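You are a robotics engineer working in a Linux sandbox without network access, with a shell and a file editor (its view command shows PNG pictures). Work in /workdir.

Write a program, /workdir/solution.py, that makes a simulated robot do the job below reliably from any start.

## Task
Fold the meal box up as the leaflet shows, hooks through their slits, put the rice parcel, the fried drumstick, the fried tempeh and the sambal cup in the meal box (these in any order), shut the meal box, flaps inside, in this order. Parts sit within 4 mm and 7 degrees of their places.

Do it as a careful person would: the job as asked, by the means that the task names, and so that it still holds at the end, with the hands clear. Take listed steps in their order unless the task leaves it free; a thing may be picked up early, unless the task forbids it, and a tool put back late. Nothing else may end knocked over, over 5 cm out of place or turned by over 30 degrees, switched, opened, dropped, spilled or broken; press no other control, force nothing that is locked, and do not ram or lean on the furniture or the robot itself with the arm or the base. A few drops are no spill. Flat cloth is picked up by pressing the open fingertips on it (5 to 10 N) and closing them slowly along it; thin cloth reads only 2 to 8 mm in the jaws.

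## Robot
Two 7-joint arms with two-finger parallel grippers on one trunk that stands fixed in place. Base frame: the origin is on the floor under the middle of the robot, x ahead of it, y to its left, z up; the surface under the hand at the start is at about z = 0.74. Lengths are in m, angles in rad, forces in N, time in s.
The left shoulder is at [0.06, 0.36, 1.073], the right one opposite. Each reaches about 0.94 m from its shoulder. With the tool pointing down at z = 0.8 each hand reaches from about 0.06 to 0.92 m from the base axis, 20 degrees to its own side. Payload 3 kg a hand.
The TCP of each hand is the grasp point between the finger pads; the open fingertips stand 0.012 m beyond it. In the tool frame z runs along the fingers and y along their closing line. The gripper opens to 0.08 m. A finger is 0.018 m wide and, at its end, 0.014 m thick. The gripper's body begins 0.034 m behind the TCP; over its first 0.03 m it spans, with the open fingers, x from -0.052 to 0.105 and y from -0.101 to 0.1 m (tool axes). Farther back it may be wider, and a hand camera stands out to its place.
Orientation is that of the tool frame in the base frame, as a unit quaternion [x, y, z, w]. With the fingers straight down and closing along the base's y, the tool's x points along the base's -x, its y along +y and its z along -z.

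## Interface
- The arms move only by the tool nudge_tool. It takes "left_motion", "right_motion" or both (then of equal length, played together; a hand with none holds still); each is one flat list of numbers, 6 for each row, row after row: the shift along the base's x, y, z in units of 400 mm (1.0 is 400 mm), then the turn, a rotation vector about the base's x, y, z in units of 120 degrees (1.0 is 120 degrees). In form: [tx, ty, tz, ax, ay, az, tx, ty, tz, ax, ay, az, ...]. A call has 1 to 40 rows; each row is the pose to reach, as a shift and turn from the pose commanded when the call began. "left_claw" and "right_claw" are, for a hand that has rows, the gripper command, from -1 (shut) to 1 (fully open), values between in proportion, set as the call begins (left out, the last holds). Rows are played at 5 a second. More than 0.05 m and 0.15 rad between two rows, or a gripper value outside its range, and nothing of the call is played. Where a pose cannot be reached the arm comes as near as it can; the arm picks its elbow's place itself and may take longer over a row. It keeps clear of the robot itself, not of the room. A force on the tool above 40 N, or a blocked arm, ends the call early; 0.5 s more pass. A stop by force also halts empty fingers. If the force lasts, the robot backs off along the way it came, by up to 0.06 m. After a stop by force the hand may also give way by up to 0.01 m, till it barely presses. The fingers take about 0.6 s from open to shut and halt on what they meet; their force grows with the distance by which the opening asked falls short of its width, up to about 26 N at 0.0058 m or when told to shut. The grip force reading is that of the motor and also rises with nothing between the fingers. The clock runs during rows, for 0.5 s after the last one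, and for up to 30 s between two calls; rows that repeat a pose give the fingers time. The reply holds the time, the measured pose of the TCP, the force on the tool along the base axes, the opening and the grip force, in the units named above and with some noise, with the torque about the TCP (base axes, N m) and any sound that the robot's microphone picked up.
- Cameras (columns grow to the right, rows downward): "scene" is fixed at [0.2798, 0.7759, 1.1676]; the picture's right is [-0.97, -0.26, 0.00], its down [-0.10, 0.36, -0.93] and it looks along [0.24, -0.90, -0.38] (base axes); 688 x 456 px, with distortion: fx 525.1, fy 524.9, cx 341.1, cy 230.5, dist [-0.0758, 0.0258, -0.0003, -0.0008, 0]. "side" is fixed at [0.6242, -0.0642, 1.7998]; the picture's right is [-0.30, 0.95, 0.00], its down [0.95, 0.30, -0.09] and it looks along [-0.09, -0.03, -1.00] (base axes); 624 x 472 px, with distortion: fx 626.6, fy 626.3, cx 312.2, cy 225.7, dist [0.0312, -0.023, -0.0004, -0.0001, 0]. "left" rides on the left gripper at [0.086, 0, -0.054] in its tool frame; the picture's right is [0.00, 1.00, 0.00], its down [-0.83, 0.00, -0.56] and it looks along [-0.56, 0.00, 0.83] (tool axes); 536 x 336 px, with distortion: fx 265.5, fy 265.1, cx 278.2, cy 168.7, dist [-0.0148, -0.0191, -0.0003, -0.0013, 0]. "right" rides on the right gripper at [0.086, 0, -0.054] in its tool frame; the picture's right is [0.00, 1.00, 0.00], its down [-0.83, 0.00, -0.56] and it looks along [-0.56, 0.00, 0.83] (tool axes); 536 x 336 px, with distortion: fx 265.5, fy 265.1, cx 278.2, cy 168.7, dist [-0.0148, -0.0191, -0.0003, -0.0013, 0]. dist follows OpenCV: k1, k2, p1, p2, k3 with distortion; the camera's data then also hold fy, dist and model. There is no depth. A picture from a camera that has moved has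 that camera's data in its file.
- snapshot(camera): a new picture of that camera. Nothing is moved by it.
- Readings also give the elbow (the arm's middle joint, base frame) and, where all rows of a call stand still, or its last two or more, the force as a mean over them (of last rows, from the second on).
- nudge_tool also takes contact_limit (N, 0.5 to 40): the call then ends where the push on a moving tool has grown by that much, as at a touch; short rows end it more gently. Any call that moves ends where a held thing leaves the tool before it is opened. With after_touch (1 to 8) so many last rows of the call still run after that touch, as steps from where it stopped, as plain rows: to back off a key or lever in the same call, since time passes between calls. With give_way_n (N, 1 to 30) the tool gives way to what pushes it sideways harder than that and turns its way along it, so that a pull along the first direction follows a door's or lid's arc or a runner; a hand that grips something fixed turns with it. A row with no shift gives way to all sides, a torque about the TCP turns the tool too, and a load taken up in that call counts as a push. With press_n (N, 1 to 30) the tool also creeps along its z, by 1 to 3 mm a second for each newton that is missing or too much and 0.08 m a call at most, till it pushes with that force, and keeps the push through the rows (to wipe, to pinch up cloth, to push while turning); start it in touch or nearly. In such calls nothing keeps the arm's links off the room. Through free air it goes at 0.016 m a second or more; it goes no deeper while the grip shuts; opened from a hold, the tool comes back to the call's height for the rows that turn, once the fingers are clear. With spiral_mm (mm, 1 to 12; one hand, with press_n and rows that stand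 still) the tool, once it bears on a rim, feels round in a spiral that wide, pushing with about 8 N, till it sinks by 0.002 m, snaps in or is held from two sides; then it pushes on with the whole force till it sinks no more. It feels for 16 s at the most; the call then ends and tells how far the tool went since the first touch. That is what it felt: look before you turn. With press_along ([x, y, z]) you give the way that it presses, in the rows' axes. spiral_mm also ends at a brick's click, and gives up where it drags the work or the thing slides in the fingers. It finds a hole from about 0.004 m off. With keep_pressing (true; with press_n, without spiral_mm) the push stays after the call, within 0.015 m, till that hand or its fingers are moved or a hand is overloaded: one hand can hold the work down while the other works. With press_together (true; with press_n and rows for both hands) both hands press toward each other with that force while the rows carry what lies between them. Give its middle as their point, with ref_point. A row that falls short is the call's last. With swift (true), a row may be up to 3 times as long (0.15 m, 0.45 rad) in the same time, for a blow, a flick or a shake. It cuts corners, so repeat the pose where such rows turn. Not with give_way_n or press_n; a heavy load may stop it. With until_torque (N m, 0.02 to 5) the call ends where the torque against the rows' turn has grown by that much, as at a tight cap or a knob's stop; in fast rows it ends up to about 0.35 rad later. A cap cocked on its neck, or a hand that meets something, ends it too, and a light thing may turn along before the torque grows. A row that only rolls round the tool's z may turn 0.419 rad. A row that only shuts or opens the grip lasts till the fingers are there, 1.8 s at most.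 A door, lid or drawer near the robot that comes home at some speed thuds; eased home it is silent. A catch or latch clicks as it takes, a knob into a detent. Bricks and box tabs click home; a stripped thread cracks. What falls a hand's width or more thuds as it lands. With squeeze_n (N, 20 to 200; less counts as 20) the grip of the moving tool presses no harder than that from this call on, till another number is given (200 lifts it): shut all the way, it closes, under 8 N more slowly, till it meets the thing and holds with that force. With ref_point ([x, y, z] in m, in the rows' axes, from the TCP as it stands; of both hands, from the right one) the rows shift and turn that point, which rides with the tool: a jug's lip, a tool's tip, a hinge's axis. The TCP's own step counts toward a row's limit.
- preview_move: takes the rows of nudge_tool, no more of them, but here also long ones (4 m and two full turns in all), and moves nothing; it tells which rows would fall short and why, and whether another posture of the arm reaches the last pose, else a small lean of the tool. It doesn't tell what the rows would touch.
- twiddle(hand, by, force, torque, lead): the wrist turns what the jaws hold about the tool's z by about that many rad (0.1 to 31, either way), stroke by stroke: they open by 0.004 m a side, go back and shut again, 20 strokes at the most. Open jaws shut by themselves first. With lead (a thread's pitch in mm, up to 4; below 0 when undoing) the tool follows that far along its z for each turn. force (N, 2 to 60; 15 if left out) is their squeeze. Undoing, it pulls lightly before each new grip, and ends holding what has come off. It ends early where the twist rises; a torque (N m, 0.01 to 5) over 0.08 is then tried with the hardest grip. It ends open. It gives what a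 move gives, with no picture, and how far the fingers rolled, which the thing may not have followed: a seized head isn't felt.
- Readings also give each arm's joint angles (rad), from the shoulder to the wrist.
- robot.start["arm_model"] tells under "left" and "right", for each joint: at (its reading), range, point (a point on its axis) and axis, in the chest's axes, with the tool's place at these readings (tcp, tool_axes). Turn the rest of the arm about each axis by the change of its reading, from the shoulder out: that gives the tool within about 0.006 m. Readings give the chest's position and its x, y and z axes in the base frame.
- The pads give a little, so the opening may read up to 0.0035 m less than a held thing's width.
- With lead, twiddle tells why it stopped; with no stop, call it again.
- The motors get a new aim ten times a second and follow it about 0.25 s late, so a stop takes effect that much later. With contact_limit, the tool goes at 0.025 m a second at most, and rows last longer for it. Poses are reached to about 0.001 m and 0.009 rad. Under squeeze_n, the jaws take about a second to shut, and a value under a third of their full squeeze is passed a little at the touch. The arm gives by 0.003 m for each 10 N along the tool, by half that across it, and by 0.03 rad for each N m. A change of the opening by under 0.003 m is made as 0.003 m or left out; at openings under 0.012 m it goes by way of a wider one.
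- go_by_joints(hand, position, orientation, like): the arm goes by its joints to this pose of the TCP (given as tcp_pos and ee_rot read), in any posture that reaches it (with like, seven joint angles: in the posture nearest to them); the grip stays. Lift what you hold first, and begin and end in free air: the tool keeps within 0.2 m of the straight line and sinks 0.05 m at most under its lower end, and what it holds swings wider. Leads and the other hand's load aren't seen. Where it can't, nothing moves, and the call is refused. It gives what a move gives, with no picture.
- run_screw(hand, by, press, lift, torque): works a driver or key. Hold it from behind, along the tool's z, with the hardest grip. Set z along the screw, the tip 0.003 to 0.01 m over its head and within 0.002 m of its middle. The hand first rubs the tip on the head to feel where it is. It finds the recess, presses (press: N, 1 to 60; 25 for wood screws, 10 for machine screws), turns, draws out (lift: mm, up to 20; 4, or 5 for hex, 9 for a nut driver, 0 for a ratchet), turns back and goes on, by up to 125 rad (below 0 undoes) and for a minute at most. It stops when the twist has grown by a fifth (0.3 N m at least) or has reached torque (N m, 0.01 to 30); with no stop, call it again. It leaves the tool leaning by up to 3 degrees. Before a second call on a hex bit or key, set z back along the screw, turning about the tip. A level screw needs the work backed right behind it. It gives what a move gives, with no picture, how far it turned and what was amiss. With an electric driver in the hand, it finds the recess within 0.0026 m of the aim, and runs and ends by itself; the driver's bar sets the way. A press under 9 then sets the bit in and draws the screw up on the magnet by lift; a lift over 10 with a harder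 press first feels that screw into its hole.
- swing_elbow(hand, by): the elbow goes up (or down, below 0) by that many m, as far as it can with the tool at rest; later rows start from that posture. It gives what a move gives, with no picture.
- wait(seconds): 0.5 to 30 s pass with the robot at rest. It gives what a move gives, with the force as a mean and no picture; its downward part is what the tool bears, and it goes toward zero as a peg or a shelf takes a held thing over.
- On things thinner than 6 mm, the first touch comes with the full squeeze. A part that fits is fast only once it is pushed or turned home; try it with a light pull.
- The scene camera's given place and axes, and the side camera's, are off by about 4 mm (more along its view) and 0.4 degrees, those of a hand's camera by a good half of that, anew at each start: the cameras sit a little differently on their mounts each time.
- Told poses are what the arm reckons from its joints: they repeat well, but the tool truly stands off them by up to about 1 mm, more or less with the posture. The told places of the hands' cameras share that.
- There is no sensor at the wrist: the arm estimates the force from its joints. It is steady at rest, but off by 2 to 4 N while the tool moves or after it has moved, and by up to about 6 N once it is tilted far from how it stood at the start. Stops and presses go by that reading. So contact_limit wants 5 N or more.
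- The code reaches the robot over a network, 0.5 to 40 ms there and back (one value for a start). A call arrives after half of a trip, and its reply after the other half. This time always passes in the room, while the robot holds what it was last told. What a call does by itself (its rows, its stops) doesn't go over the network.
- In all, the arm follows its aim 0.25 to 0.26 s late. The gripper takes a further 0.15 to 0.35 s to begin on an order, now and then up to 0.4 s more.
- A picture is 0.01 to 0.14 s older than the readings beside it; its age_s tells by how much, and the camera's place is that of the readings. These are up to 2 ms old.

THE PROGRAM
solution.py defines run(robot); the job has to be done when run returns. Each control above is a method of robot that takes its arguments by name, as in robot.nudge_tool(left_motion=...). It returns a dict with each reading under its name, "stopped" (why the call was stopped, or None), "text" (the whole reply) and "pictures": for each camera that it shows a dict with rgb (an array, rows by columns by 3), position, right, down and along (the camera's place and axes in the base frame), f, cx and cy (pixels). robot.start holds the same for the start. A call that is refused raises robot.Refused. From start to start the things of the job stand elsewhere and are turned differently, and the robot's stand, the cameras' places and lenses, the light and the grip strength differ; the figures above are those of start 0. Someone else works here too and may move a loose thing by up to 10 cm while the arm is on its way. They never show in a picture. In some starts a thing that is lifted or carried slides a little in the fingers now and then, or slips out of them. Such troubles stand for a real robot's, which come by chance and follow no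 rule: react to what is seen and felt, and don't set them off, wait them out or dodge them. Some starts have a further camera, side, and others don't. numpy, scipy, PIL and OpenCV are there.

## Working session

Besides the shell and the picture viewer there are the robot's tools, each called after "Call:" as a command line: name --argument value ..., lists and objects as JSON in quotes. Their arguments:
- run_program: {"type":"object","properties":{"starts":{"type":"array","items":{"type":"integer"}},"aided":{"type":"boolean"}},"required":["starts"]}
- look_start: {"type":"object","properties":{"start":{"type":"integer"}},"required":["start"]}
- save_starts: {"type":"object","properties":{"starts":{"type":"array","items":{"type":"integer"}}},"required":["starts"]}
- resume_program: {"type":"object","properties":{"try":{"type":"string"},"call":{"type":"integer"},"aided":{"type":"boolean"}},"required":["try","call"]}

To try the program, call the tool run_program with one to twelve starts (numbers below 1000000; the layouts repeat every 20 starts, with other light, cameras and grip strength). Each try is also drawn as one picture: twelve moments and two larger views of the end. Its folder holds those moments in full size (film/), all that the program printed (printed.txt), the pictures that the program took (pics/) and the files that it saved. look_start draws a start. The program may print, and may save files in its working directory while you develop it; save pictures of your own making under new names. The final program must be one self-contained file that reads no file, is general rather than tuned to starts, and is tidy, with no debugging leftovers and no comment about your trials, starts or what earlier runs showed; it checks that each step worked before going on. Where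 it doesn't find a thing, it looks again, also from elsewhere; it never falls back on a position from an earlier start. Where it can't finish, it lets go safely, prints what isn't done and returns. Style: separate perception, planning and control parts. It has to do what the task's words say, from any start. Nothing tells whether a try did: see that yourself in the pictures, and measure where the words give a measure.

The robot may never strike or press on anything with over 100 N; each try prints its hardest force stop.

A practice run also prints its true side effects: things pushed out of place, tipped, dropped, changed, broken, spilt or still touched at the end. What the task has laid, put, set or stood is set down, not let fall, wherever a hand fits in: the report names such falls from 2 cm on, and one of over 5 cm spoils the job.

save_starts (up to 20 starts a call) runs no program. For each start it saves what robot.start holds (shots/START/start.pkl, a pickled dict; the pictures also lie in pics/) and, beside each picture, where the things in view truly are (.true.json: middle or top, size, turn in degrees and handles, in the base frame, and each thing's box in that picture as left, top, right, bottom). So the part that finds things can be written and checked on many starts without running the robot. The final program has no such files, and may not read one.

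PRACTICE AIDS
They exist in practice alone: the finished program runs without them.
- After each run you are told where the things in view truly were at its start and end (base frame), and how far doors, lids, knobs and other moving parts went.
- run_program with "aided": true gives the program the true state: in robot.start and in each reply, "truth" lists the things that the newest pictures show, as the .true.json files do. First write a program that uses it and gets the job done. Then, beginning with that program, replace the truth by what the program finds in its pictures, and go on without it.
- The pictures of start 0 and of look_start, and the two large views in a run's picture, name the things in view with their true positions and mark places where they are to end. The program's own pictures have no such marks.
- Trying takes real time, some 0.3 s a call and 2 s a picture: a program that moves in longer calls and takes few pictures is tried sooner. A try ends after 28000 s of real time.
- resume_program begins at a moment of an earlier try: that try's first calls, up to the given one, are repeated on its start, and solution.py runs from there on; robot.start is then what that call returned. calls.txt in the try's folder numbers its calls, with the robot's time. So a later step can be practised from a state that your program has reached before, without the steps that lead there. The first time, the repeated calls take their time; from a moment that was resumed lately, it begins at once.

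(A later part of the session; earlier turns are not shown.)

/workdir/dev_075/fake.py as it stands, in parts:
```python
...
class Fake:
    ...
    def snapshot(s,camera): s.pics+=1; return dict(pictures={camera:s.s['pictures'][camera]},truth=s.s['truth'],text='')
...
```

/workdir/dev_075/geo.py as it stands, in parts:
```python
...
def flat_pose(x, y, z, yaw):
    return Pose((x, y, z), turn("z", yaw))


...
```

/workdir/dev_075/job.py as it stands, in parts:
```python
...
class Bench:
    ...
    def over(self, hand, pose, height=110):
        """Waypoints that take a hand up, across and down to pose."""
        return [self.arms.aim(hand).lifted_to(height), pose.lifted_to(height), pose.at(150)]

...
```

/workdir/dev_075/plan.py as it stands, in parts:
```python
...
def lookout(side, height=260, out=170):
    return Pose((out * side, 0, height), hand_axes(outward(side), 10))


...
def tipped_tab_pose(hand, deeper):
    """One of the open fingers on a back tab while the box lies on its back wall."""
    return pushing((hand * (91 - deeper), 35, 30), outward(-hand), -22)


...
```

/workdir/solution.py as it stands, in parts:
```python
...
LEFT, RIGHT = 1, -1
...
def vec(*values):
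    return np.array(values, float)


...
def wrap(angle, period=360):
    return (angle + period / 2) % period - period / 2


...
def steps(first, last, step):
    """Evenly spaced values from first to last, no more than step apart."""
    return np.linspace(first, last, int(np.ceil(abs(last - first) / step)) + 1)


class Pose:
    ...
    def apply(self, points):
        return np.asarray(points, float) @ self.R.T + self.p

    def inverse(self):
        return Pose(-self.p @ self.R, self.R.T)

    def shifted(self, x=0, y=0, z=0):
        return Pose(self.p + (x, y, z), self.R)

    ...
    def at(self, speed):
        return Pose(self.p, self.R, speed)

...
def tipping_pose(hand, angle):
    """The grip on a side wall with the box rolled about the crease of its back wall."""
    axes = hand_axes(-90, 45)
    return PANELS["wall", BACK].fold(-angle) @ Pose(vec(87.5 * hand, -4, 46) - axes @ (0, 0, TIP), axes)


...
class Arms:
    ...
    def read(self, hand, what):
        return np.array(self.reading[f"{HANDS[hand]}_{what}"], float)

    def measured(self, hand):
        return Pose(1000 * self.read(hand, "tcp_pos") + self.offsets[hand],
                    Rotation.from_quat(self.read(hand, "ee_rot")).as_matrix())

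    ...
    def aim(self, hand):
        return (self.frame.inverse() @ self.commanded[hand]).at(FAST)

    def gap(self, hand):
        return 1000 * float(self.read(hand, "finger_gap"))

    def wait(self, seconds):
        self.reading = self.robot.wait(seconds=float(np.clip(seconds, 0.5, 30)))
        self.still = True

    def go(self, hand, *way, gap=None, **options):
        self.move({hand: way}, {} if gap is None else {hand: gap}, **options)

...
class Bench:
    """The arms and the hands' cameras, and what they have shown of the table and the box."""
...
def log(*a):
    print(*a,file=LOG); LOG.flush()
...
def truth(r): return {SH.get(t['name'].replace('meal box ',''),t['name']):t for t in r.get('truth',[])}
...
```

```bash
cd /workdir; grep -h "tipped" runs/06[89]*/log.txt runs/074*/log.txt | cut -c1-220 | head -60; sed -n 1,60p dev/dbg.py
```

```text
tipped 387.5 l[-0.8 -1.1  1.4] F[ 1. -4.  7.] | [-1. 58. 59.] -1 t91 BW=90.5
tipped 421.7 r[0.2 0.1 1.5] F[-4.  0.  3.] | [ 2. 59. 59.] 0 t90 BW=90.4
tipped 378.2 r[ 0.1 -0.2  0.8] F[-1. -1.  2.] | [ 0. 59. 59.] 1 t91 BW=90.5
tipped 418.0 l[-0.3 -0.7  1.9] F[-1. -6. 10.] | [-1. 58. 59.] 0 t91 BW=90.5 LID=0.8
tipped 423.8 l[ 0.2 -0.4  0.4] F[1. 2. 2.] | [-1. 59. 59.] 0 t91 BW=90.5
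tipped 416.4 l[-0.1 -0.7  1.6] F[1. 1. 7.] | [-2. 61. 59.] -1 t91 BW=90.6
tipped 400.4 r[0.5 0.3 0.3] F[1. 0. 0.] | [ 2. 60. 60.] -0 t91 BW=90.5
tipped 422.0 l[-1.  -0.1  1.2] F[ 1. -1.  3.] | [-1. 57. 59.] -0 t90 BW=90
tipped 389.6 r[0.3 0.7 2.2] F[ 1. -1.  6.] | [ 1. 60. 59.] -0 t91 BW=90.5
tipped 443.8 l[-0.3 -0.2  0.6] F[ 1. -2. -0.] | [-3. 59. 59.] 0 t91 BW=90.5
tipped 434.9 l[-0.1 -0.3  0.3] F[ 2. -0.  1.] | [ 0. 60. 59.] 0 t91 BW=90.5
tipped 445.1 l[-0.3 -0.1  0.8] F[2. 1. 6.] | [-0. 60. 59.] 0 t91 BW=90.5
tipped 394.5 r[-0.2 -0.2  0.5] F[ 1. -2.  4.] | [ 0. 60. 60.] -0 t90 BW=89.8
tipped 402.8 r[-0.1  0.  -0.1] F[-1.  2.  2.] | [ 0. 60. 59.] 0 t90 BW=90.3
tipped 457.3 l[-0.6 -0.4  2.8] F[ 1. -2.  7.] | [-1. 59. 60.] 0 t91 BW=90.6 LID=1 RW=90
tipped 378.4 l[-0.2  0.1  1.1] F[-1. -3.  4.] | [-2. 59. 60.] -1 t91 BW=90.5 RW=90.3
tipped 403.4 l[ 0.3 -0.7  0.7] F[-0. -1.  6.] | [-1. 59. 59.] -0 t91 BW=90.5
tipped 523.9 l[-0.3 -0.2  2.1] F[ 1. -2.  6.] | [-1. 59. 60.] -0 t91 BW=90.5
tipped 451.3 l[-0.  -0.1  0.8] F[-1.  1.  0.] | [-1. 60. 59.] -0 t91 BW=90.5
tipped 468.4 l[-0.1 -0.1  1.7] F[2. 0. 4.] | [-1. 57. 59.] 0 t90 BW=90.4 RW=89.8
tipped 394.0 l[-0.5  0.2  0.6] F[-3. -1.  0.] | [-3. 59. 60.] 0 t91 BW=89.7 LID=-0.1
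tipped 391.7 l[-0.8  0.   0.6] F[2. 1. 3.] | [-1. 59. 59.] 0 t91 BW=90.4
tipped 404.4 r[-0.  -0.6  0.6] F[-1. -1.  6.] | [ 1. 60. 60.] 1 t91 BW=90.5 LID=0.7
tipped 464.3 l[-0.4  2.6  0.7] F[1. 3. 1.] | [-2. 75. 38.] -3 t59 RW=92.6
tipped 471.6 l[-0.3  0.7  0.4] F[2. 4. 0.] | [-1. 75. 37.] -3 t58 RW=93.3
tipped 478.9 l[-0.4  0.9  0.5] F[0. 2. 1.] | [-1. 75. 37.] -3 t58 
tipped 515.1 l[-0.4  2.   2.6] F[0. 2. 7.] | [-2. 61. 59.] 0 t90 BW=89.8 RW=89.8
tipped 404.1 r[-0.1 -0.5  0.5] F[-1. -0.  1.] | [ 1. 60. 59.] 0 t91 BW=90.5
tipped 441.6 l[-0.3  0.3  2.1] F[-1.  1.  6.] | [-0. 56. 59.] 1 t90 BW=90
tipped 449.9 l[ 0.  -0.2  1.2] F[-1. -0.  5.] | [-0. 59. 60.] -0 t91 BW=90.5
tipped 468.8 l[ 0.2 -0.7  0.5] F[ 0. -0.  6.] | [ 1. 59. 59.] 0 t91 BW=90.5
tipped 386.3 l[-0.  -0.5  0.9] F[ 1. -0.  3.] | [-1. 59. 59.] 0 t91 BW=90.5
tipped 411.7 r[0.1 0.9 2. ] F[-3. -2.  7.] | [ 2. 59. 59.] 0 t90 BW=90.4
tipped 397.9 r[ 0.3 -0.5  1.2] F[-2. -1.  6.] | [ 2. 58. 60.] -0 t91 BW=90.5 LW=90.1
tipped 482.5 l[-0.6  0.1  0.3] F[ 3. -3.  4.] | [-1. 59. 59.] 0 t91 BW=90.5
tipped 379.5 r[ 0.3 -0.1  1.6] F[1. 2. 6.] | [ 0. 58. 59.] 1 t91 BW=90.5
tipped 421.6 r[ 0.6 -0.4  1.1] F[1. 0. 4.] | [ 2. 59. 59.] -0 t91 BW=90.5
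tipped 397.9 l[-0.5  0.6  0.3] F[1. 2. 0.] | [-2. 60. 60.] -0 t91 BW=90.3
tipped 437.1 l[-0.7 -0.2  0.8] F[-3. -0.  3.] | [-3. 58. 60.] 0 t91 BW=90.5 RW=90
np.set_printoptions(precision=1, suppress=True, linewidth=200)
LOG=open('log.txt','w')
def log(*a):
    print(*a,file=LOG); LOG.flush()
SH={'meal box':'box','left wall':'LW','right wall':'RW','front wall':'FW','back wall':'BW','lid':'LID','tuck flap':'TF','left lid wing':'LWG','right lid wing':'RWG'}
for a in('front','back'):
    for b in('left','right'):
        SH[f'{a} {b} corner tab']=(a[0]+b[0]).upper()+'T'; SH[f'{a} {b} hook']=(a[0]+b[0]).upper()+'H'
def truth(r): return {SH.get(t['name'].replace('meal box ',''),t['name']):t for t in r.get('truth',[])}
SEEN={}
JL=open('joints.txt','w')
def pz(P): return (P.p.tolist(),P.R.tolist())
def trace_text(A):
    TR.update(truth(A.reading))
    print(A.reading['time'],*[A.reading[n+k] for n in HANDS.values() for k in('_joint angles','_elbow')],file=JL); JL.flush()
    for l in A.reading['text'].split('\n'):
        if (not l.startswith(('time','left','right','chest')) or ':' not in l or ' hand ' in l) and 'stops so far' not in l: log('   !!',l[:150])
def st(A,tag,*hs):
    T=truth(A.reading); b=T.get('box')
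    new={k:T[k]['now'] for k in sorted(T) if abs(T[k].get('now',0)-SEEN.get(k,0))>0.7}
    log(tag,A.reading['time'],*[f"{HANDS[h][0]}{A.pose(h).p-A.aim(h).p} F{(A.read(h,'contact_force')@A.frame.R).round()}" for h in hs],
        f"| {A.frame.inverse().apply(1000*vec(*b['centre'])).round()} {wrap(b['yaw']-A.frame.yaw):.0f} t{b['tilt']}" if b else '',' '.join(f"{k}={v:g}" for k,v in new.items()))
    SEEN.update(new)
def js(A): log([(A.reading[n+'_joint angles'],A.reading[n+'_elbow']) for n in HANDS.values()])
LR={1:'R',-1:'L'}; FB={-1:'F',1:'B'}
TN={'lid':'LID','tuck':'TF'}
for s_ in(1,-1):
    TN['side',s_]=LR[s_]+'W'; TN['wing',s_]=LR[s_]+'WG'; TN['wall',s_]=FB[s_]+'W'
    for e_ in(1,-1): TN['tab',s_,e_]=FB[e_]+LR[s_]+'T'; TN['hook',s_,e_]=FB[e_]+LR[s_]+'H'
LOOKS=open('looks.txt','w'); VIEWS=[]; TR={}
def trace_edge(s): log('edge',[(int(MAP_X[i]),round(float(s[i]),2)) for i in np.flatnonzero((s>.3)&(s==ndimage.maximum_filter1d(s,9)))])
def trace_view(J,hand,reply,parts):
    TR.update(truth(J.arms.reading)); TR.update(truth(reply)); p=reply['pictures'][HANDS[hand]]
    VIEWS.append(dict(hand=hand,off=J.arms.offsets[hand].tolist(),t=J.arms.reading['time'],pos=list(map(float,p['position'])),arms={h:(pz(J.arms.measured(h)),J.arms.gap(h)) for h in HANDS}))
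def true_frame():
    b=TR['box']; yaw=b['yaw']
    ax=[heading(TR[k]['axis'])-o for k,o in(('LW',90),('RW',-90),('FW',180),('BW',0),('LID',0)) if k in TR]
    ax=[a for a in ax if abs(wrap(a-yaw))<1]
    if ax: yaw+=wrap(ax[0]-yaw)*0.8
    return flat_pose(b['centre'][0]*1000,b['centre'][1]*1000,740,yaw)
def bz(b): return b and (b.frame.p.tolist(),float(b.frame.yaw),{k:float(v) for k,v in b.angles.items()})
def trace_look(J,views,box,scans):
    rec=dict(views=VIEWS[-len(views):],prior=bz(J.box),box=bz(box),scans=scans,mounts={h:pz(m) for h,m in J.mounts.items()})
    s=f"LOOK{len(VIEWS)} {VIEWS[-1]['t']} {''.join(HANDS[v.hand][0] for v in views)}"
    if box: s+=f" {box.frame.p[:2]} {box.frame.yaw:.1f} a{agreement(views,box):.2f}"
    if 'box' in TR:
        F=true_frame(); rec['true']=bz(Box(F,{k:TR.get(n,{}).get('now',0) for k,n in TN.items()}))
        if box:
            s+=f" err{F.inverse().apply(box.frame.p)[:2]} {wrap(box.frame.yaw-F.yaw):.1f} "
            s+=' '.join(f"{n}={box.angles[k]:.0f}/{TR[n]['now']:.0f}" for k,n in TN.items() if n in TR and (k in(scans or()) or abs(box.angles[k]-TR[n]['now'])>max(3,300/PANELS[k].length)))
    elif box: s+=' '+' '.join(f"{TN[k]}={box.angles[k]:.0f}" for k in scans or())
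    log(s); print(repr(rec),file=LOOKS); LOOKS.flush()
def true_food(food):
    t=TR.get(food.name)
    return t and flat_pose(*(1000*vec(*t['centre'][:2])),1000*t['foot_top_z'][0],t['yaw']+90*(food is TEMPEH)+180*(food is DRUMSTICK))
def ferr(food,p):
    T=true_food(food); return f"err{T.inverse().apply(p.p)} {wrap(p.yaw-T.yaw,food.period):.0f}" if T else f"{p.p} {p.yaw:.0f}"
def trace_food(F,poses):
    P=sorted(poses,key=lambda p:-F.merit(p)-.2*F.on_tray(p))
    log(f'  food{len(VIEWS)}',F.food.name[-6:],*([ferr(F.food,P[0])] if P else []),*[f"{F.merit(p):.2f}{'t'*F.on_tray(p)}" for p in P[:2]])
```

```bash
cd /workdir; ls runs/077_start299/pics runs/077_start299/film; python3 - <<'E'
from PIL import Image
import glob
fs=sorted(glob.glob('runs/077_start299/pics/*scene*.png'))
print(fs)
ims=[Image.open(f) for f in fs]
w,h=ims[0].size
print(w,h)
out=Image.new('RGB',(w*2,h))
out.paste(ims[-3],(0,0)); out.paste(ims[-2],(w,0)); out.save('tmp/v.png')
E
```

```text
runs/077_start299/film:
00_0s.png
01_36s.png
02_66s.png
03_99s.png
04_131s.png
05_167s.png
06_208s.png
07_259s.png
08_324s.png
09_400s.png
10_500s.png
11_507s.png

runs/077_start299/pics:
322_scene.json
322_scene.png
325_scene.json
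325_scene.png
328_scene.json
328_scene.png
['runs/077_start299/pics/322_scene.png', 'runs/077_start299/pics/325_scene.png', 'runs/077_start299/pics/328_scene.png']
688 456
```

View /workdir/tmp/v.png

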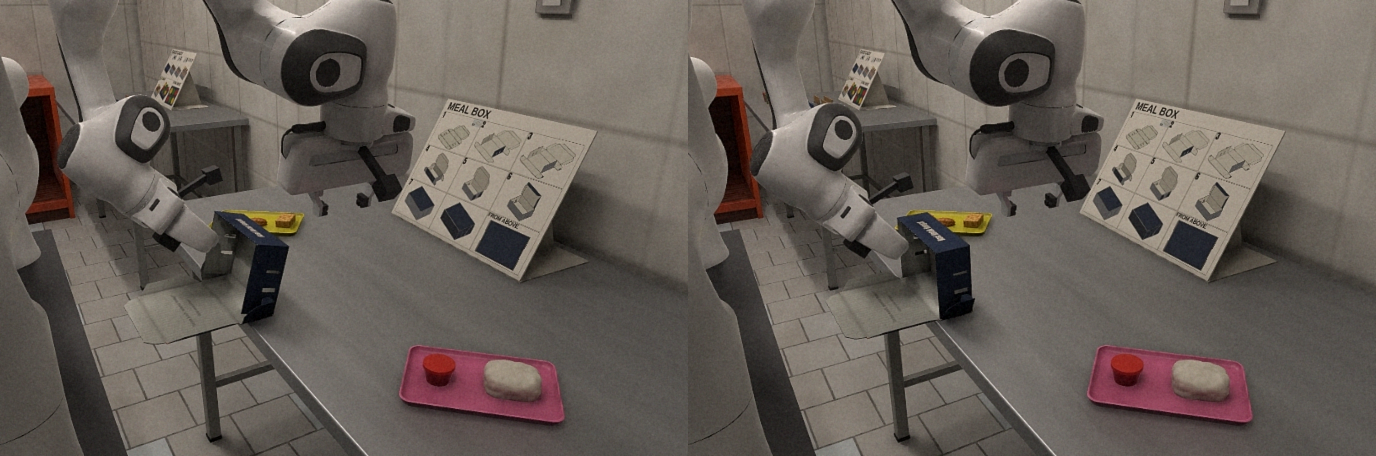

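```bash
cd /workdir
cat dev/mk.py; cat > dev/x18.py <<'E'
PRESS=0
DRAG=0
CHUNK=10
XT=505
def run(robot):
    B=Bench(robot); A=B.arms; h=RIGHT if A.gap(RIGHT)<10 else LEFT
    F=A.measured(h)@tipping_pose(h,0).inverse()
    log('frame',F.p,F.yaw,F.R[:,2]*100)
    A.frame=F.shifted(XT-F.p[0])
    def pose(a):
        return tipping_pose(h,a).shifted(0,np.interp(a,(50,85),(0,DRAG)),-np.interp(a,(20,40,70,88),(0,PRESS,PRESS,0)))
    def show(tag):
        T=truth(A.reading); TR.update(T); b=TR['box']; w=TR['BW']
        log(tag,A.pose(h).p-A.aim(h).p,'F',A.read(h,'contact_force')@A.frame.R,'T',A.read(h,'torque')@A.frame.R*100,'tilt',b['tilt'],'BW',w['now'],A.frame.inverse().apply(1000*vec(*w['centre'])).round(),'LID',TR['LID']['now'],'yaw',round(wrap(b['yaw']-A.frame.yaw)),'gap',A.gap(h),'BW' in T)
    A.go(h,pose(0).at(60)); show(0)
    angles=list(steps(0,91,5))
    n=CHUNK//5
    for i in range(1,len(angles),n):
        A.go(h,*[pose(a).at(60 if 91-a>5 else 12) for a in angles[i:i+n]]); show(round(angles[i:i+n][-1]))
    A.wait(2); show('rest')
    angles=angles[::-1]
    for i in range(1,len(angles),n):
        A.go(h,*[pose(a).at(60 if a>5 else 12) for a in angles[i:i+n]]); show(round(angles[i:i+n][-1]))
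    A.go(h,gap=20); A.wait(1); show('free')
E
python3 dev/mk.py dev/x18.py; tail -5 solution.py
```

```text
#!/usr/bin/env python3
"""mk.py files... : concatenates into solution.py, adds which_start(robot) for experiments"""
import sys,glob,json,re
F={}
for f in glob.glob('/workdir/shots/*/pics/000_scene.json'):
    F[int(f.split('/')[-3])]=json.load(open(f))['position']
src=''.join(open('/workdir/dev/'+f).read()+'\n' for f in 'geo.py see.py plan.py ctl.py job.py dbg.py'.split()+[a for a in sys.argv[1:] if a.endswith('.py')])
for f in sys.argv[1:]:
    if '=' in f: src+=f+'\n'
    if '@' in f:   # run@task : restores the state at the task's first attempt, prints the call to resume at
        r,n=f.split('@'); d=glob.glob(f'/workdir/runs/{r}*')[0] if '_' not in r else '/workdir/runs/'+r
        S=[s for s in map(eval,open(d+'/tasks.txt')) if s['n']==int(n.split('.')[0])][int((n+'.0').split('.')[1])]; src+=f'\nRESUME.append({S!r})\n'
        print('resume',d,[l for l in open(d+'/calls.txt') if l[0].isdigit() and 'snapshot' not in l and float(l.split()[1])<=S['t']+.06][-1])
if 'which_start' in src:
    src+=f"\n_FP={F}\ndef which_start(robot):\n    p=robot.start['pictures']['scene']['position']\n    return min(_FP,key=lambda k:np.linalg.norm(p-_FP[k]))\n"
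compile(src,'solution.py','exec')
open('/workdir/solution.py','w').write(src)
import symtable,builtins
top=symtable.symtable(src,'solution.py','exec'); known={s.get_name() for s in top.get_symbols() if s.is_assigned() or s.is_imported() or s.is_namespace()}|set(dir(builtins))
def walk(t):
    for s in t.get_symbols():
        if s.is_global() and s.is_referenced() and s.get_name() not in known: print('UNDEFINED',s.get_name(),'in',t.get_name())
    for c in t.get_children(): walk(c)
walk(top)
        log(tag,HANDS[h],A.measured(h).p,'gap',A.gap(h),A.read(h,'grasp_force'),'F',A.read(h,'contact_force'),'box',b['centre'],b['yaw'],b['tilt'],[(k,TR[k]['now'],TR[k]['centre']) for k in('BW','RW','LW') if k in TR])
    show('tipped')
    A.go(h,A.aim(h).shifted(z=-12).at(8),contact_limit=5); show('down')
    A.go(h,A.aim(h).shifted(z=-12).at(8),contact_limit=5); show('down')
Traceback (most recent call last):
  File "/workdir/dev/mk.py", line 7, in <module>
    src=''.join(open('/workdir/dev/'+f).read()+'\n' for f in 'geo.py see.py plan.py ctl.py job.py dbg.py'.split()+[a for a in sys.argv[1:] if a.endswith('.py')])
  File "/workdir/dev/mk.py", line 7, in <genexpr>
    src=''.join(open('/workdir/dev/'+f).read()+'\n' for f in 'geo.py see.py plan.py ctl.py job.py dbg.py'.split()+[a for a in sys.argv[1:] if a.endswith('.py')])
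                ~~~~^^^^^^^^^^^^^^^^^^^
FileNotFoundError: [Errno 2] No such file or directory: '/workdir/dev/dev/x18.py'
```

```bash
cd /workdir; sed -i "s/^    F=A.measured(h)@/    TR.update(truth(robot.snapshot(camera='scene')))\n    F=A.measured(h)@/" dev/x18.py; python3 dev/mk.py x18.py; tail -3 solution.py
```

```text
        A.go(h,*[pose(a).at(60 if a>5 else 12) for a in angles[i:i+n]]); show(round(angles[i:i+n][-1]))
    A.go(h,gap=20); A.wait(1); show('free')
```

Call:
resume_program --try "076_start299" --call 277 --aided true

```text
start 299: the program crashed; ended at 496 s after 3 calls; force stops 0; side effects: meal box right is still touched; picture: runs/078_start299/film.png
truly, at the start (base frame, m): meal box middle [0.587, 0.01, 0.741], turned -104.0 degrees; rice parcel middle [0.615, -0.447, 0.76], turned -138.0 degrees; meal box inside top [0.587, 0.01, 0.741], turned -104.0 degrees; fried drumstick middle [0.546, 0.284, 0.759], turned 61.0 degrees; fried tempeh middle [0.63, 0.246, 0.753], turned 47.0 degrees; sambal cup middle [0.547, -0.38, 0.757], turned -134.0 degrees; meal box front left hook middle [0.546, 0.16, 0.741], turned to 0.0 degrees (shut 90.0, open 0.0); meal box front left corner tab middle [0.53, 0.137, 0.741], turned to 0.0 degrees (shut 90.0, open 0.0); meal box left wall middle [0.615, 0.124, 0.741], turned to 0.0 degrees (shut 90.0, open 0.0); yellow tray middle [0.575, 0.281, 0.746], turned 53.0 degrees; meal box back left hook middle [0.694, 0.123, 0.741], turned to 0.0 degrees (shut 90.0, open 0.0); meal box front wall middle [0.503, 0.031, 0.741], turned to -0.0 degrees (shut 90.0, open 0.0); meal box back left corner tab middle [0.696, 0.095, 0.741], turned to 0.0 degrees (shut 90.0, open 0.0); meal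 box back wall middle [0.671, -0.011, 0.741], turned to -0.0 degrees (shut 90.0, open 0.0); meal box left lid wing middle [0.778, 0.061, 0.741], turned to 0.0 degrees (shut 90.0, open 0.0); meal box front right corner tab middle [0.478, -0.075, 0.741], turned to 0.0 degrees (shut 90.0, open 0.0)
truly, at the end (base frame, m): meal box middle [0.504, -0.016, 0.741], turned 92.0 degrees; rice parcel middle [0.615, -0.447, 0.76], turned -138.0 degrees; meal box inside top [0.504, -0.016, 0.742], turned 92.0 degrees; fried drumstick middle [0.546, 0.284, 0.759], turned 61.0 degrees; fried tempeh middle [0.63, 0.246, 0.753], turned 47.0 degrees; sambal cup middle [0.547, -0.38, 0.757], turned -134.0 degrees; meal box right wall middle [0.501, 0.072, 0.77], turned to 90.1 degrees (shut 90.0, open 0.0); meal box front right hook middle [0.52, 0.069, 0.759], turned to 89.7 degrees (shut 90.0, open 0.0); meal box front right corner tab middle [0.541, 0.075, 0.768], turned to 90.5 degrees (shut 90.0, open 0.0); meal box back right hook middle [0.425, 0.087, 0.778], turned to 89.9 degrees (shut 90.0, open 0.0); meal box front wall middle [0.562, -0.014, 0.769], turned to 90.4 degrees (shut 90.0, open 0.0); meal box back right corner tab middle [0.416, 0.081, 0.757], turned to 60.8 degrees (shut 90.0, open 0.0); meal box back wall middle [0.417, -0.018, 0.741], turned to 0.0 degrees (shut 90.0, open 0.0); meal box front left hook middle [0.524, -0.1, 0.759], turned to 89.8 degrees (shut 90.0, open 0.0); meal box left wall middle [0.506, -0.104, 0.77], turned to 90.8 degrees (shut 90.0, open 0.0); meal box front left corner tab middle [0.546, -0.105, 0.768], turned to 90.6 degrees (shut 90.0, open 0.0)
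truly, parts that move: meal box front left hook turns from 90 (shut) to 0 (open) degrees: 0 at the start, -0.1 to 172 on the way, 89.8 at the end; meal box front left corner tab turns from 90 (shut) to 0 (open) degrees: 0 at the start, -0.2 to 90.7 on the way, 90.6 at the end; meal box left wall turns from 90 (shut) to 0 (open) degrees: 0 at the start, -0.1 to 168.4 on the way, 90.8 at the end; meal box back left hook turns from 90 (shut) to 0 (open) degrees: 0 at the start, -0.3 to 172 on the way, 90 at the end; meal box front wall turns from 90 (shut) to 0 (open) degrees: -0 at the start, -0 to 90.5 on the way, 90.4 at the end; meal box back left corner tab turns from 90 (shut) to 0 (open) degrees: 0 at the start, -0.2 to 123.4 on the way, 61 at the end; meal box back wall turns from 90 (shut) to 0 (open) degrees: -0 at the start, -0 to 0.1 on the way, 0 at the end; meal box left lid wing turns from 90 (shut) to 0 (open) degrees: 0 at the start, -1.3 to 75.7 on the way, 35.6 at the end
Traceback (most recent call last):
  File "solution.py", line 2003, in run
    A.go(h,pose(0).at(60)); show(0)
                            ~~~~^^^
  File "solution.py", line 2002, in show
    log(tag,A.pose(h).p-A.aim(h).p,'F',A.read(h,'contact_force')@A.frame.R,'T',A.read(h,'torque')@A.frame.R*100,'tilt',b['tilt'],'BW',w['now'],A.frame.inverse().apply(1000*vec(*w['centre'])).round(),'LID',TR['LID']['now'],'yaw',round(wrap(b['yaw']-A.frame.yaw)),'gap',A.gap(h),'BW' in T)
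                                                                                                                                                                                                             ~~^^^^^^^
KeyError: 'LID'
```

```bash
cd /workdir; sed -i "s/TR\['LID'\]\['now'\]/TR.get('LID',{}).get('now')/" dev/x18.py; python3 dev/mk.py x18.py; cat runs/078*/log.txt
```

```text
frame [513.9 -15.7 740.2] 91.5958784830991 [  0.3  -0.1 100. ]
```

Call:
resume_program --try "076_start299" --call 277 --aided true

```text
start 299: the program ran to its end; ended at 523 s after 26 calls; force stops 0; side effects: none; picture: runs/079_start299/film.png
truly, at the start (base frame, m): meal box middle [0.587, 0.01, 0.741], turned -104.0 degrees; rice parcel middle [0.615, -0.447, 0.76], turned -138.0 degrees; meal box inside top [0.587, 0.01, 0.741], turned -104.0 degrees; fried drumstick middle [0.546, 0.284, 0.759], turned 61.0 degrees; fried tempeh middle [0.63, 0.246, 0.753], turned 47.0 degrees; sambal cup middle [0.547, -0.38, 0.757], turned -134.0 degrees; meal box front left hook middle [0.546, 0.16, 0.741], turned to 0.0 degrees (shut 90.0, open 0.0); meal box front left corner tab middle [0.53, 0.137, 0.741], turned to 0.0 degrees (shut 90.0, open 0.0); meal box left wall middle [0.615, 0.124, 0.741], turned to 0.0 degrees (shut 90.0, open 0.0); yellow tray middle [0.575, 0.281, 0.746], turned 53.0 degrees; meal box back left hook middle [0.694, 0.123, 0.741], turned to 0.0 degrees (shut 90.0, open 0.0); meal box front wall middle [0.503, 0.031, 0.741], turned to -0.0 degrees (shut 90.0, open 0.0); meal box back left corner tab middle [0.696, 0.095, 0.741], turned to 0.0 degrees (shut 90.0, open 0.0); meal box back wall middle [0.671, -0.011, 0.741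], turned to -0.0 degrees (shut 90.0, open 0.0); meal box left lid wing middle [0.778, 0.061, 0.741], turned to 0.0 degrees (shut 90.0, open 0.0); meal box front right corner tab middle [0.478, -0.075, 0.741], turned to 0.0 degrees (shut 90.0, open 0.0)
truly, at the end (base frame, m): meal box middle [0.503, -0.017, 0.741], turned 91.0 degrees; rice parcel middle [0.615, -0.447, 0.76], turned -138.0 degrees; meal box inside top [0.503, -0.017, 0.741], turned 91.0 degrees; fried drumstick middle [0.546, 0.284, 0.759], turned 61.0 degrees; sambal cup middle [0.547, -0.38, 0.757], turned -134.0 degrees; meal box right wall middle [0.502, 0.071, 0.77], turned to 91.0 degrees (shut 90.0, open 0.0); meal box front right hook middle [0.52, 0.069, 0.759], turned to 89.7 degrees (shut 90.0, open 0.0); meal box front right corner tab middle [0.541, 0.074, 0.768], turned to 90.3 degrees (shut 90.0, open 0.0); meal box back right hook middle [0.453, 0.088, 0.781], turned to 89.9 degrees (shut 90.0, open 0.0); meal box back right corner tab middle [0.433, 0.081, 0.771], turned to 60.8 degrees (shut 90.0, open 0.0); meal box front wall middle [0.561, -0.015, 0.769], turned to 90.2 degrees (shut 90.0, open 0.0); meal box back wall middle [0.423, -0.018, 0.759], turned to 40.2 degrees (shut 90.0, open 0.0); meal box right lid wing middle [0.359, 0.074, 0.819], turned to 34.1 degrees (shut 90.0, open 0.0); meal box front left hook middle [0.523, -0.101, 0.759], turned to 89.8 degrees (shut 90.0, open 0.0); meal box left wall middle [0.505, -0.104, 0.77], turned to 90.8 degrees (shut 90.0, open 0.0); meal box back left hook middle [0.457, -0.123, 0.781], turned to 90.0 degrees (shut 90.0, open 0.0)
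truly, parts that move: meal box front left hook turns from 90 (shut) to 0 (open) degrees: 0 at the start, 0 to 89.8 on the way, 89.8 at the end; meal box front left corner tab turns from 90 (shut) to 0 (open) degrees: 0 at the start, 0 to 90.6 on the way, 90.5 at the end; meal box left wall turns from 90 (shut) to 0 (open) degrees: 0 at the start, 0 to 90.8 on the way, 90.8 at the end; meal box back left hook turns from 90 (shut) to 0 (open) degrees: 0 at the start, 0 to 90 on the way, 90 at the end; meal box front wall turns from 90 (shut) to 0 (open) degrees: -0 at the start, -0 to 90.4 on the way, 90.2 at the end; meal box back left corner tab turns from 90 (shut) to 0 (open) degrees: 0 at the start, 0 to 0 on the way, 0 at the end; meal box back wall turns from 90 (shut) to 0 (open) degrees: -0 at the start, -0 to 90.5 on the way, 40.2 at the end; meal box left lid wing turns from 90 (shut) to 0 (open) degrees: 0 at the start, 0 to 0 on the way, 0 at the end
```

```bash
cd /workdir; cat runs/079*/log.txt
```

```text
frame [513.9 -15.7 740.2] 91.5958784830991 [  0.3  -0.1 100. ]
0 [ 0.5  0.3 -0.3] F [ 1.5 -1.2  1.8] T [-3.1 31.1  3.9] tilt 0 BW 0.0 [ 0. 88.  1.] LID None yaw 0 gap 1.2 True
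10 [-0.4  0.5 -0.2] F [2.  0.1 1.9] T [10.3 44.7  1.9] tilt 9 BW 9.4 [-1. 89.  1.] LID None yaw 0 gap 1.2 True
19 [0.5 0.  0.8] F [ 1.5 -0.3  3.1] T [-1.3 26.  -2.1] tilt 19 BW 18.1 [ 0. 89.  1.] LID None yaw -1 gap 1.2 True
29 [0.2 0.5 0.3] F [0.2 1.  2.9] T [  2.4  12.9 -10. ] tilt 28 BW 27.4 [-1. 90.  1.] LID None yaw -1 gap 1.2 True
38 [0.1 0.7 0.3] F [0.7 2.5 3.7] T [ -7.8   7.2 -13. ] tilt 38 BW 37.7 [-1. 89.  1.] LID None yaw 0 gap 1.2 True
48 [-0.4  0.6  0.5] F [1.4 1.8 5.3] T [ -6.3  27.1 -16.1] tilt 47 BW 47.2 [-1. 90.  1.] LID None yaw -1 gap 1.2 True
57 [-0.3  0.8  0.8] F [4.  2.3 4. ] T [  1.6  22.8 -40.1] tilt 57 BW 56.9 [ 0. 89.  1.] LID -0.2 yaw -1 gap 1.2 True
67 [-0.1  0.8  1.1] F [1.1 2.6 2.9] T [-15.2  29.3 -29.1] tilt 67 BW 66.6 [-1. 89.  1.] LID -0.2 yaw -1 gap 1.2 True
77 [-0.4  0.8  1. ] F [-0.5  3.3  5.2] T [-11.7  13.3 -25. ] tilt 76 BW 76.4 [-1. 89.  1.] LID -0.1 yaw -1 gap 1.2 True
86 [-0.6  0.3  1.1] F [-0.9  2.6  6.3] T [-11.1  -3.8 -25. ] tilt 86 BW 85.9 [-1. 88.  1.] LID -0.1 yaw -1 gap 1.2 True
91 [-0.5  0.2  1.2] F [-1.4  4.6  6.8] T [-26.5 -18.4 -30.9] tilt 91 BW 90.5 [-1. 88.  1.] LID -0.1 yaw -1 gap 1.2 True
rest [-0.5  0.5  1.1] F [-1.2  4.7  5.9] T [-20.5 -17.5 -26.9] tilt 91 BW 90.5 [-1. 89.  1.] LID -0.2 yaw -1 gap 1.2 True
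81 [-0.1  1.2  0.9] F [-0.5  5.8  2.6] T [-40.9   4.1 -23. ] tilt 82 BW 81.7 [ 0. 89.  1.] LID -0.2 yaw -1 gap 1.2 True
72 [-0.1  1.   0.6] F [0.3 4.1 2.8] T [-44.4  24.1 -33. ] tilt 72 BW 72.4 [ 0. 89.  1.] LID -0.2 yaw -1 gap 1.2 True
62 [-0.6  1.2  0.7] F [1.2 3.8 3.7] T [-13.5  18.3 -38. ] tilt 63 BW 63.0 [ 0. 89.  1.] LID -0.2 yaw -1 gap 1.2 True
53 [-0.5  0.9  1. ] F [0.3 3.1 4.3] T [-29.    0.7 -33. ] tilt 53 BW 53.2 [ 0. 89.  1.] LID -0.2 yaw -1 gap 1.2 True
43 [-0.3  0.4  0.8] F [1.3 2.2 3.4] T [ -6.1  -1.9 -27. ] tilt 44 BW 45.3 [ 0. 88.  2.] LID -0.2 yaw -1 gap 1.2 True
34 [-0.4  1.4  0.6] F [0.6 1.6 4.8] T [12.1  3.6 -9. ] tilt 34 BW 42.2 [ 0. 90.  6.] LID -0.2 yaw -1 gap 1.2 True
24 [0.  0.6 0.2] F [1.9 0.9 4.6] T [-1.2 27.  -3.1] tilt 24 BW 41.0 [ 0. 89. 10.] LID -0.2 yaw -1 gap 1.2 True
14 [-0.2  0.6  0. ] F [1.6 1.6 3.7] T [21.1 39.4 -6.1] tilt 14 BW 40.4 [-1. 86. 15.] LID -0.2 yaw -1 gap 1.2 True
5 [0.1 1.  0.2] F [-0.  -0.3  4.5] T [12.7 25.7 12.9] tilt 5 BW 40.3 [ 0. 84. 19.] LID -0.2 yaw -1 gap 1.2 True
0 [-1.   0.5  0.1] F [ 1.2 -0.4  4.5] T [ 9.7 24.8 27.9] tilt 1 BW 40.3 [-1. 82. 21.] LID -0.2 yaw -1 gap 1.2 True
free [-1.   0.4  0.1] F [ 1.6 -1.1  2.3] T [-5.3 23.2 26.9] tilt 0 BW 40.2 [-0. 82. 19.] LID -0.2 yaw -1 gap 20.1 True
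```

```bash
cd /workdir; sed -i "s/    A.go(h,pose(0).at(60)); show(0)/    if XT!=514: A.go(h,pose(0).at(60)); show(0)/" dev/x18.py; python3 dev/mk.py x18.py CHUNK=50 XT=514
```

```text
(no output)
```

Call:
resume_program --try "076_start299" --call 277 --aided true

```text
start 299: the program ran to its end; ended at 513 s after 9 calls; force stops 0; side effects: none; picture: runs/080_start299/film.png
truly, at the start (base frame, m): meal box middle [0.587, 0.01, 0.741], turned -104.0 degrees; rice parcel middle [0.615, -0.447, 0.76], turned -138.0 degrees; meal box inside top [0.587, 0.01, 0.741], turned -104.0 degrees; fried drumstick middle [0.546, 0.284, 0.759], turned 61.0 degrees; fried tempeh middle [0.63, 0.246, 0.753], turned 47.0 degrees; sambal cup middle [0.547, -0.38, 0.757], turned -134.0 degrees; meal box front left hook middle [0.546, 0.16, 0.741], turned to 0.0 degrees (shut 90.0, open 0.0); meal box front left corner tab middle [0.53, 0.137, 0.741], turned to 0.0 degrees (shut 90.0, open 0.0); meal box left wall middle [0.615, 0.124, 0.741], turned to 0.0 degrees (shut 90.0, open 0.0); yellow tray middle [0.575, 0.281, 0.746], turned 53.0 degrees; meal box back left hook middle [0.694, 0.123, 0.741], turned to 0.0 degrees (shut 90.0, open 0.0); meal box front wall middle [0.503, 0.031, 0.741], turned to -0.0 degrees (shut 90.0, open 0.0); meal box back left corner tab middle [0.696, 0.095, 0.741], turned to 0.0 degrees (shut 90.0, open 0.0); meal box back wall middle [0.671, -0.011, 0.741], turned to -0.0 degrees (shut 90.0, open 0.0); meal box left lid wing middle [0.778, 0.061, 0.741], turned to 0.0 degrees (shut 90.0, open 0.0); meal box front right corner tab middle [0.478, -0.075, 0.741], turned to 0.0 degrees (shut 90.0, open 0.0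)
truly, at the end (base frame, m): meal box middle [0.513, -0.016, 0.741], turned 91.0 degrees; rice parcel middle [0.615, -0.447, 0.76], turned -138.0 degrees; meal box inside top [0.513, -0.016, 0.741], turned 91.0 degrees; fried drumstick middle [0.546, 0.284, 0.759], turned 61.0 degrees; fried tempeh middle [0.63, 0.246, 0.753], turned 47.0 degrees; sambal cup middle [0.547, -0.38, 0.757], turned -134.0 degrees; meal box right wall middle [0.511, 0.071, 0.77], turned to 90.9 degrees (shut 90.0, open 0.0); meal box front right hook middle [0.529, 0.069, 0.759], turned to 89.7 degrees (shut 90.0, open 0.0); meal box front right corner tab middle [0.55, 0.075, 0.768], turned to 90.4 degrees (shut 90.0, open 0.0); meal box back right hook middle [0.463, 0.088, 0.781], turned to 89.9 degrees (shut 90.0, open 0.0); meal box back right corner tab middle [0.442, 0.081, 0.771], turned to 60.8 degrees (shut 90.0, open 0.0); meal box front wall middle [0.571, -0.015, 0.769], turned to 90.3 degrees (shut 90.0, open 0.0); meal box back wall middle [0.433, -0.018, 0.759], turned to 40.0 degrees (shut 90.0, open 0.0); meal box right lid wing middle [0.369, 0.074, 0.819], turned to 34.1 degrees (shut 90.0, open 0.0); meal box front left hook middle [0.534, -0.101, 0.759], turned to 89.8 degrees (shut 90.0, open 0.0); meal box back left hook middle [0.468, -0.123, 0.781], turned to 90.0 degrees (shut 90.0, open 0.0)
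truly, parts that move: meal box front left hook turns from 90 (shut) to 0 (open) degrees: 0 at the start, 0 to 89.8 on the way, 89.8 at the end; meal box front left corner tab turns from 90 (shut) to 0 (open) degrees: 0 at the start, 0 to 90.6 on the way, 90.5 at the end; meal box left wall turns from 90 (shut) to 0 (open) degrees: 0 at the start, 0 to 90.8 on the way, 90.8 at the end; meal box back left hook turns from 90 (shut) to 0 (open) degrees: 0 at the start, 0 to 90 on the way, 90 at the end; meal box front wall turns from 90 (shut) to 0 (open) degrees: -0 at the start, -0 to 90.4 on the way, 90.3 at the end; meal box back left corner tab turns from 90 (shut) to 0 (open) degrees: 0 at the start, 0 to 0 on the way, 0 at the end; meal box back wall turns from 90 (shut) to 0 (open) degrees: -0 at the start, -0 to 90.5 on the way, 40 at the end; meal box left lid wing turns from 90 (shut) to 0 (open) degrees: 0 at the start, 0 to 0 on the way, 0 at the end
```

```bash
cd /workdir; cat runs/080*/log.txt; grep -H "tipped" runs/0[5-7]*/log.txt | grep -v " t9[01] " | cut -c1-200
```

```text
frame [513.9 -15.7 740.2] 91.5958784830991 [  0.3  -0.1 100. ]
48 [-0.8  0.3  0.4] F [0.7 2.2 2.2] T [ -8.6  13.2 -20. ] tilt 47 BW 47.1 [-1. 89.  1.] LID None yaw -1 gap 1.2 True
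91 [-0.3 -0.   1.1] F [-0.   3.2  6.1] T [  0.1   2.9 -31. ] tilt 91 BW 90.5 [-1. 88.  1.] LID 0.1 yaw -1 gap 1.2 True
rest [-0.3 -0.   1.1] F [-0.4  3.4  6.1] T [  1.1   3.9 -28. ] tilt 91 BW 90.5 [-1. 88.  1.] LID 0.1 yaw -1 gap 1.2 True
43 [-0.6  1.2  0.8] F [0.4 3.1 6. ] T [ -5.1  -2.9 -26. ] tilt 44 BW 44.7 [ 0. 89.  1.] LID 0.1 yaw -1 gap 1.2 True
0 [0.3 0.8 0.4] F [1.7 0.4 5.8] T [ 0.6 21.1 20.9] tilt 1 BW 40.2 [ 1. 83. 20.] LID 0.1 yaw -1 gap 1.2 True
free [-0.1 -0.3  0. ] F [ 2.  -0.7  2.8] T [-17.1  33.6  20.9] tilt 0 BW 40.0 [-0. 81. 19.] LID 0.1 yaw -1 gap 20.1 True
runs/051_start5/log.txt:tipped 391.5 r[0.  0.5 2.9] F[ 1. -2.  6.] | [ 1. 61. 60.] 0 t92 BW=90.6 LW=90.5
runs/057_start131/log.txt:tipped 463.1 l[-0.4  0.   0.7] F[-0. -2.  4.] | [-1. 60. 60.] -1 t92 BW=90.5 LID=1 RW=90.5
runs/057_start135/log.txt:tipped 421.2 l[-0.9  3.5  6.6] F[ 2.  4. 18.] | [-2. 68. 58.] -3 t83 BW=0.2 RW=92.3
runs/057_start135/log.txt:tipped 459.3 l[-0.6  3.2  5.5] F[ 3.  4. 14.] | [-1. 68. 58.] -2 t86 BW=0.5 RW=92.7
runs/057_start135/log.txt:tipped 492.9 l[-0.6  1.7  4. ] F[ 3.  2. 13.] | [-1. 66. 58.] -2 t88 BW=0.6 RW=93.2
runs/057_start135/log.txt:tipped 525.5 l[-0.5  1.7  3.5] F[ 1.  1. 11.] | [-1. 65. 58.] -3 t88 BW=0.2 RW=93
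runs/061_start195/log.txt:tipped 472.5 l[-0.4 -0.   1.6] F[1. 1. 5.] | [-1. 60. 59.] -1 t89 BW=89.1
runs/069_start255/log.txt:tipped 464.3 l[-0.4  2.6  0.7] F[1. 3. 1.] | [-2. 75. 38.] -3 t59 RW=92.6
runs/069_start255/log.txt:tipped 471.6 l[-0.3  0.7  0.4] F[2. 4. 0.] | [-1. 75. 37.] -3 t58 RW=93.3
runs/069_start255/log.txt:tipped 478.9 l[-0.4  0.9  0.5] F[0. 2. 1.] | [-1. 75. 37.] -3 t58 
runs/077_start299/log.txt:tipped left [394.2  67.  821.7] gap 1.2 33.2 F [-15.4   2.2  33. ] box [0.449, -0.019, 0.796] 91.0 74 [('BW', 74.4, [0.404, -0.02, 0.741]), ('RW', 91.6, [0.419, 0.068, 0.804]
```

```bash
cd /workdir; cat > dev/x19.py <<'E'
MODE=0
def run(robot):
    B=Bench(robot); A=B.arms; h=RIGHT if A.gap(RIGHT)<10 else LEFT
    TR.update(truth(robot.snapshot(camera='scene')))
    A.frame=flat_pose(513.6,-15.7,740,91.6)
    A.commanded[h]=A.frame@tipping_pose(h,91)
    def show(tag):
        T=truth(A.reading); TR.update(T); b=TR['box']; w=TR['BW']
        log(tag,A.pose(h).p-A.aim(h).p,'F',A.read(h,'contact_force')@A.frame.R,'tilt',b['tilt'],A.frame.inverse().apply(1000*vec(*b['centre'])).round(),'BW',w['now'],A.frame.inverse().apply(1000*vec(*w['centre'])).round(),[TR.get(k,{}).get('now') for k in('LID','BLT','BLH','BRT','BRH')],'yaw',round(wrap(b['yaw']-A.frame.yaw)),'gap',A.gap(h),'BW' in T)
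    show('jam')
    end=tipping_pose(h,91)
    if MODE==1:
        for y in (10,20,25,10,0):
            A.go(h,end.shifted(y=y).at(25)); show(f'drag {y}')
    for _ in range(3 if MODE==0 else 1):
        A.go(-h,*B.over(-h,tipped_tab_pose(-h,-35)),gap=80)
        A.go(-h,tipped_tab_pose(-h,0).at(30),tipped_tab_pose(-h,4).at(10)); show('pressed')
        A.go(-h,A.aim(-h).shifted(-35*h).at(100),lookout(-h)); show('off')
    angles=list(steps(91,0,5))
    for i in range(1,len(angles),3):
        A.go(h,*[tipping_pose(h,a).at(60 if a>5 else 12) for a in angles[i:i+3]]); show(round(angles[i:i+3][-1]))
    A.go(h,gap=20); A.wait(1); show('free')
    grip=tipping_pose(h,0)
    for p in grip.shifted(y=-15, z=30).at(100), grip.shifted(80 * h, -15, 60), lookout(h):
        A.go(h,p); show('away')
E
python3 dev/mk.py x19.py MODE=0
```

```text
(no output)
```

Call:
resume_program --try "076_start299" --call 278 --aided true

```text
start 299: the program ran to its end; ended at 539 s after 23 calls; force stops 0; side effects: none; picture: runs/081_start299/film.png
truly, at the start (base frame, m): meal box middle [0.587, 0.01, 0.741], turned -104.0 degrees; rice parcel middle [0.615, -0.447, 0.76], turned -138.0 degrees; meal box inside top [0.587, 0.01, 0.741], turned -104.0 degrees; fried drumstick middle [0.546, 0.284, 0.759], turned 61.0 degrees; fried tempeh middle [0.63, 0.246, 0.753], turned 47.0 degrees; sambal cup middle [0.547, -0.38, 0.757], turned -134.0 degrees; meal box front left hook middle [0.546, 0.16, 0.741], turned to 0.0 degrees (shut 90.0, open 0.0); meal box front left corner tab middle [0.53, 0.137, 0.741], turned to 0.0 degrees (shut 90.0, open 0.0); meal box left wall middle [0.615, 0.124, 0.741], turned to 0.0 degrees (shut 90.0, open 0.0); yellow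 tray middle [0.575, 0.281, 0.746], turned 53.0 degrees; meal box back left hook middle [0.694, 0.123, 0.741], turned to 0.0 degrees (shut 90.0, open 0.0); meal box front wall middle [0.503, 0.031, 0.741], turned to -0.0 degrees (shut 90.0, open 0.0); meal box back left corner tab middle [0.696, 0.095, 0.741], turned to 0.0 degrees (shut 90.0, open 0.0); meal box back wall middle [0.671, -0.011, 0.741], turned to -0.0 degrees (shut 90.0, open 0.0); meal box left lid wing middle [0.778, 0.061, 0.741], turned to 0.0 degrees (shut 90.0, open 0.0); meal box front right corner tab middle [0.478, -0.075, 0.741], turned to 0.0 degrees (shut 90.0, open 0.0)
truly, at the end (base frame, m): meal box middle [0.515, -0.016, 0.741], turned 91.0 degrees; rice parcel middle [0.615, -0.447, 0.76], turned -138.0 degrees; meal box inside top [0.515, -0.016, 0.741], turned 91.0 degrees; fried drumstick middle [0.546, 0.284, 0.759], turned 61.0 degrees; fried tempeh middle [0.63, 0.246, 0.753], turned 47.0 degrees; sambal cup middle [0.547, -0.38, 0.757], turned -134.0 degrees; meal box back left hook middle [0.469, -0.123, 0.782], turned to 70.6 degrees (shut 90.0, open 0.0); meal box back right hook middle [0.465, 0.089, 0.781], turned to 89.9 degrees (shut 90.0, open 0.0); meal box right lid wing middle [0.37, 0.076, 0.816], turned to 34.1 degrees (shut 90.0, open 0.0); meal box left wall middle [0.516, -0.104, 0.77], turned to 90.9 degrees (shut 90.0, open 0.0); meal box front left corner tab middle [0.56, -0.117, 0.768], turned to 52.6 degrees (shut 90.0, open 0.0); meal box right wall middle [0.514, 0.07, 0.77], turned to 95.4 degrees (shut 90.0, open 0.0); meal box left lid wing middle [0.372, -0.111, 0.817], turned to 35.5 degrees (shut 90.0, open 0.0); meal box back right corner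 tab middle [0.445, 0.083, 0.77], turned to 60.6 degrees (shut 90.0, open 0.0); meal box front left hook middle [0.54, -0.126, 0.759], turned to 89.7 degrees (shut 90.0, open 0.0); meal box front right corner tab middle [0.554, 0.075, 0.768], turned to 90.2 degrees (shut 90.0, open 0.0)
truly, parts that move: meal box front left hook turns from 90 (shut) to 0 (open) degrees: 0 at the start, 0 to 89.8 on the way, 89.7 at the end; meal box front left corner tab turns from 90 (shut) to 0 (open) degrees: 0 at the start, 0 to 90.6 on the way, 52.6 at the end; meal box left wall turns from 90 (shut) to 0 (open) degrees: 0 at the start, 0 to 122.9 on the way, 90.9 at the end; meal box back left hook turns from 90 (shut) to 0 (open) degrees: 0 at the start, 0 to 90 on the way, 70.6 at the end; meal box front wall turns from 90 (shut) to 0 (open) degrees: -0 at the start, -0 to 90.4 on the way, 90.1 at the end; meal box back left corner tab turns from 90 (shut) to 0 (open) degrees: 0 at the start, 0 to 93.8 on the way, 60.9 at the end; meal box back wall turns from 90 (shut) to 0 (open) degrees: -0 at the start, -0 to 84.3 on the way, 38.9 at the end; meal box left lid wing turns from 90 (shut) to 0 (open) degrees: 0 at the start, 0 to 35.5 on the way, 35.5 at the end
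```

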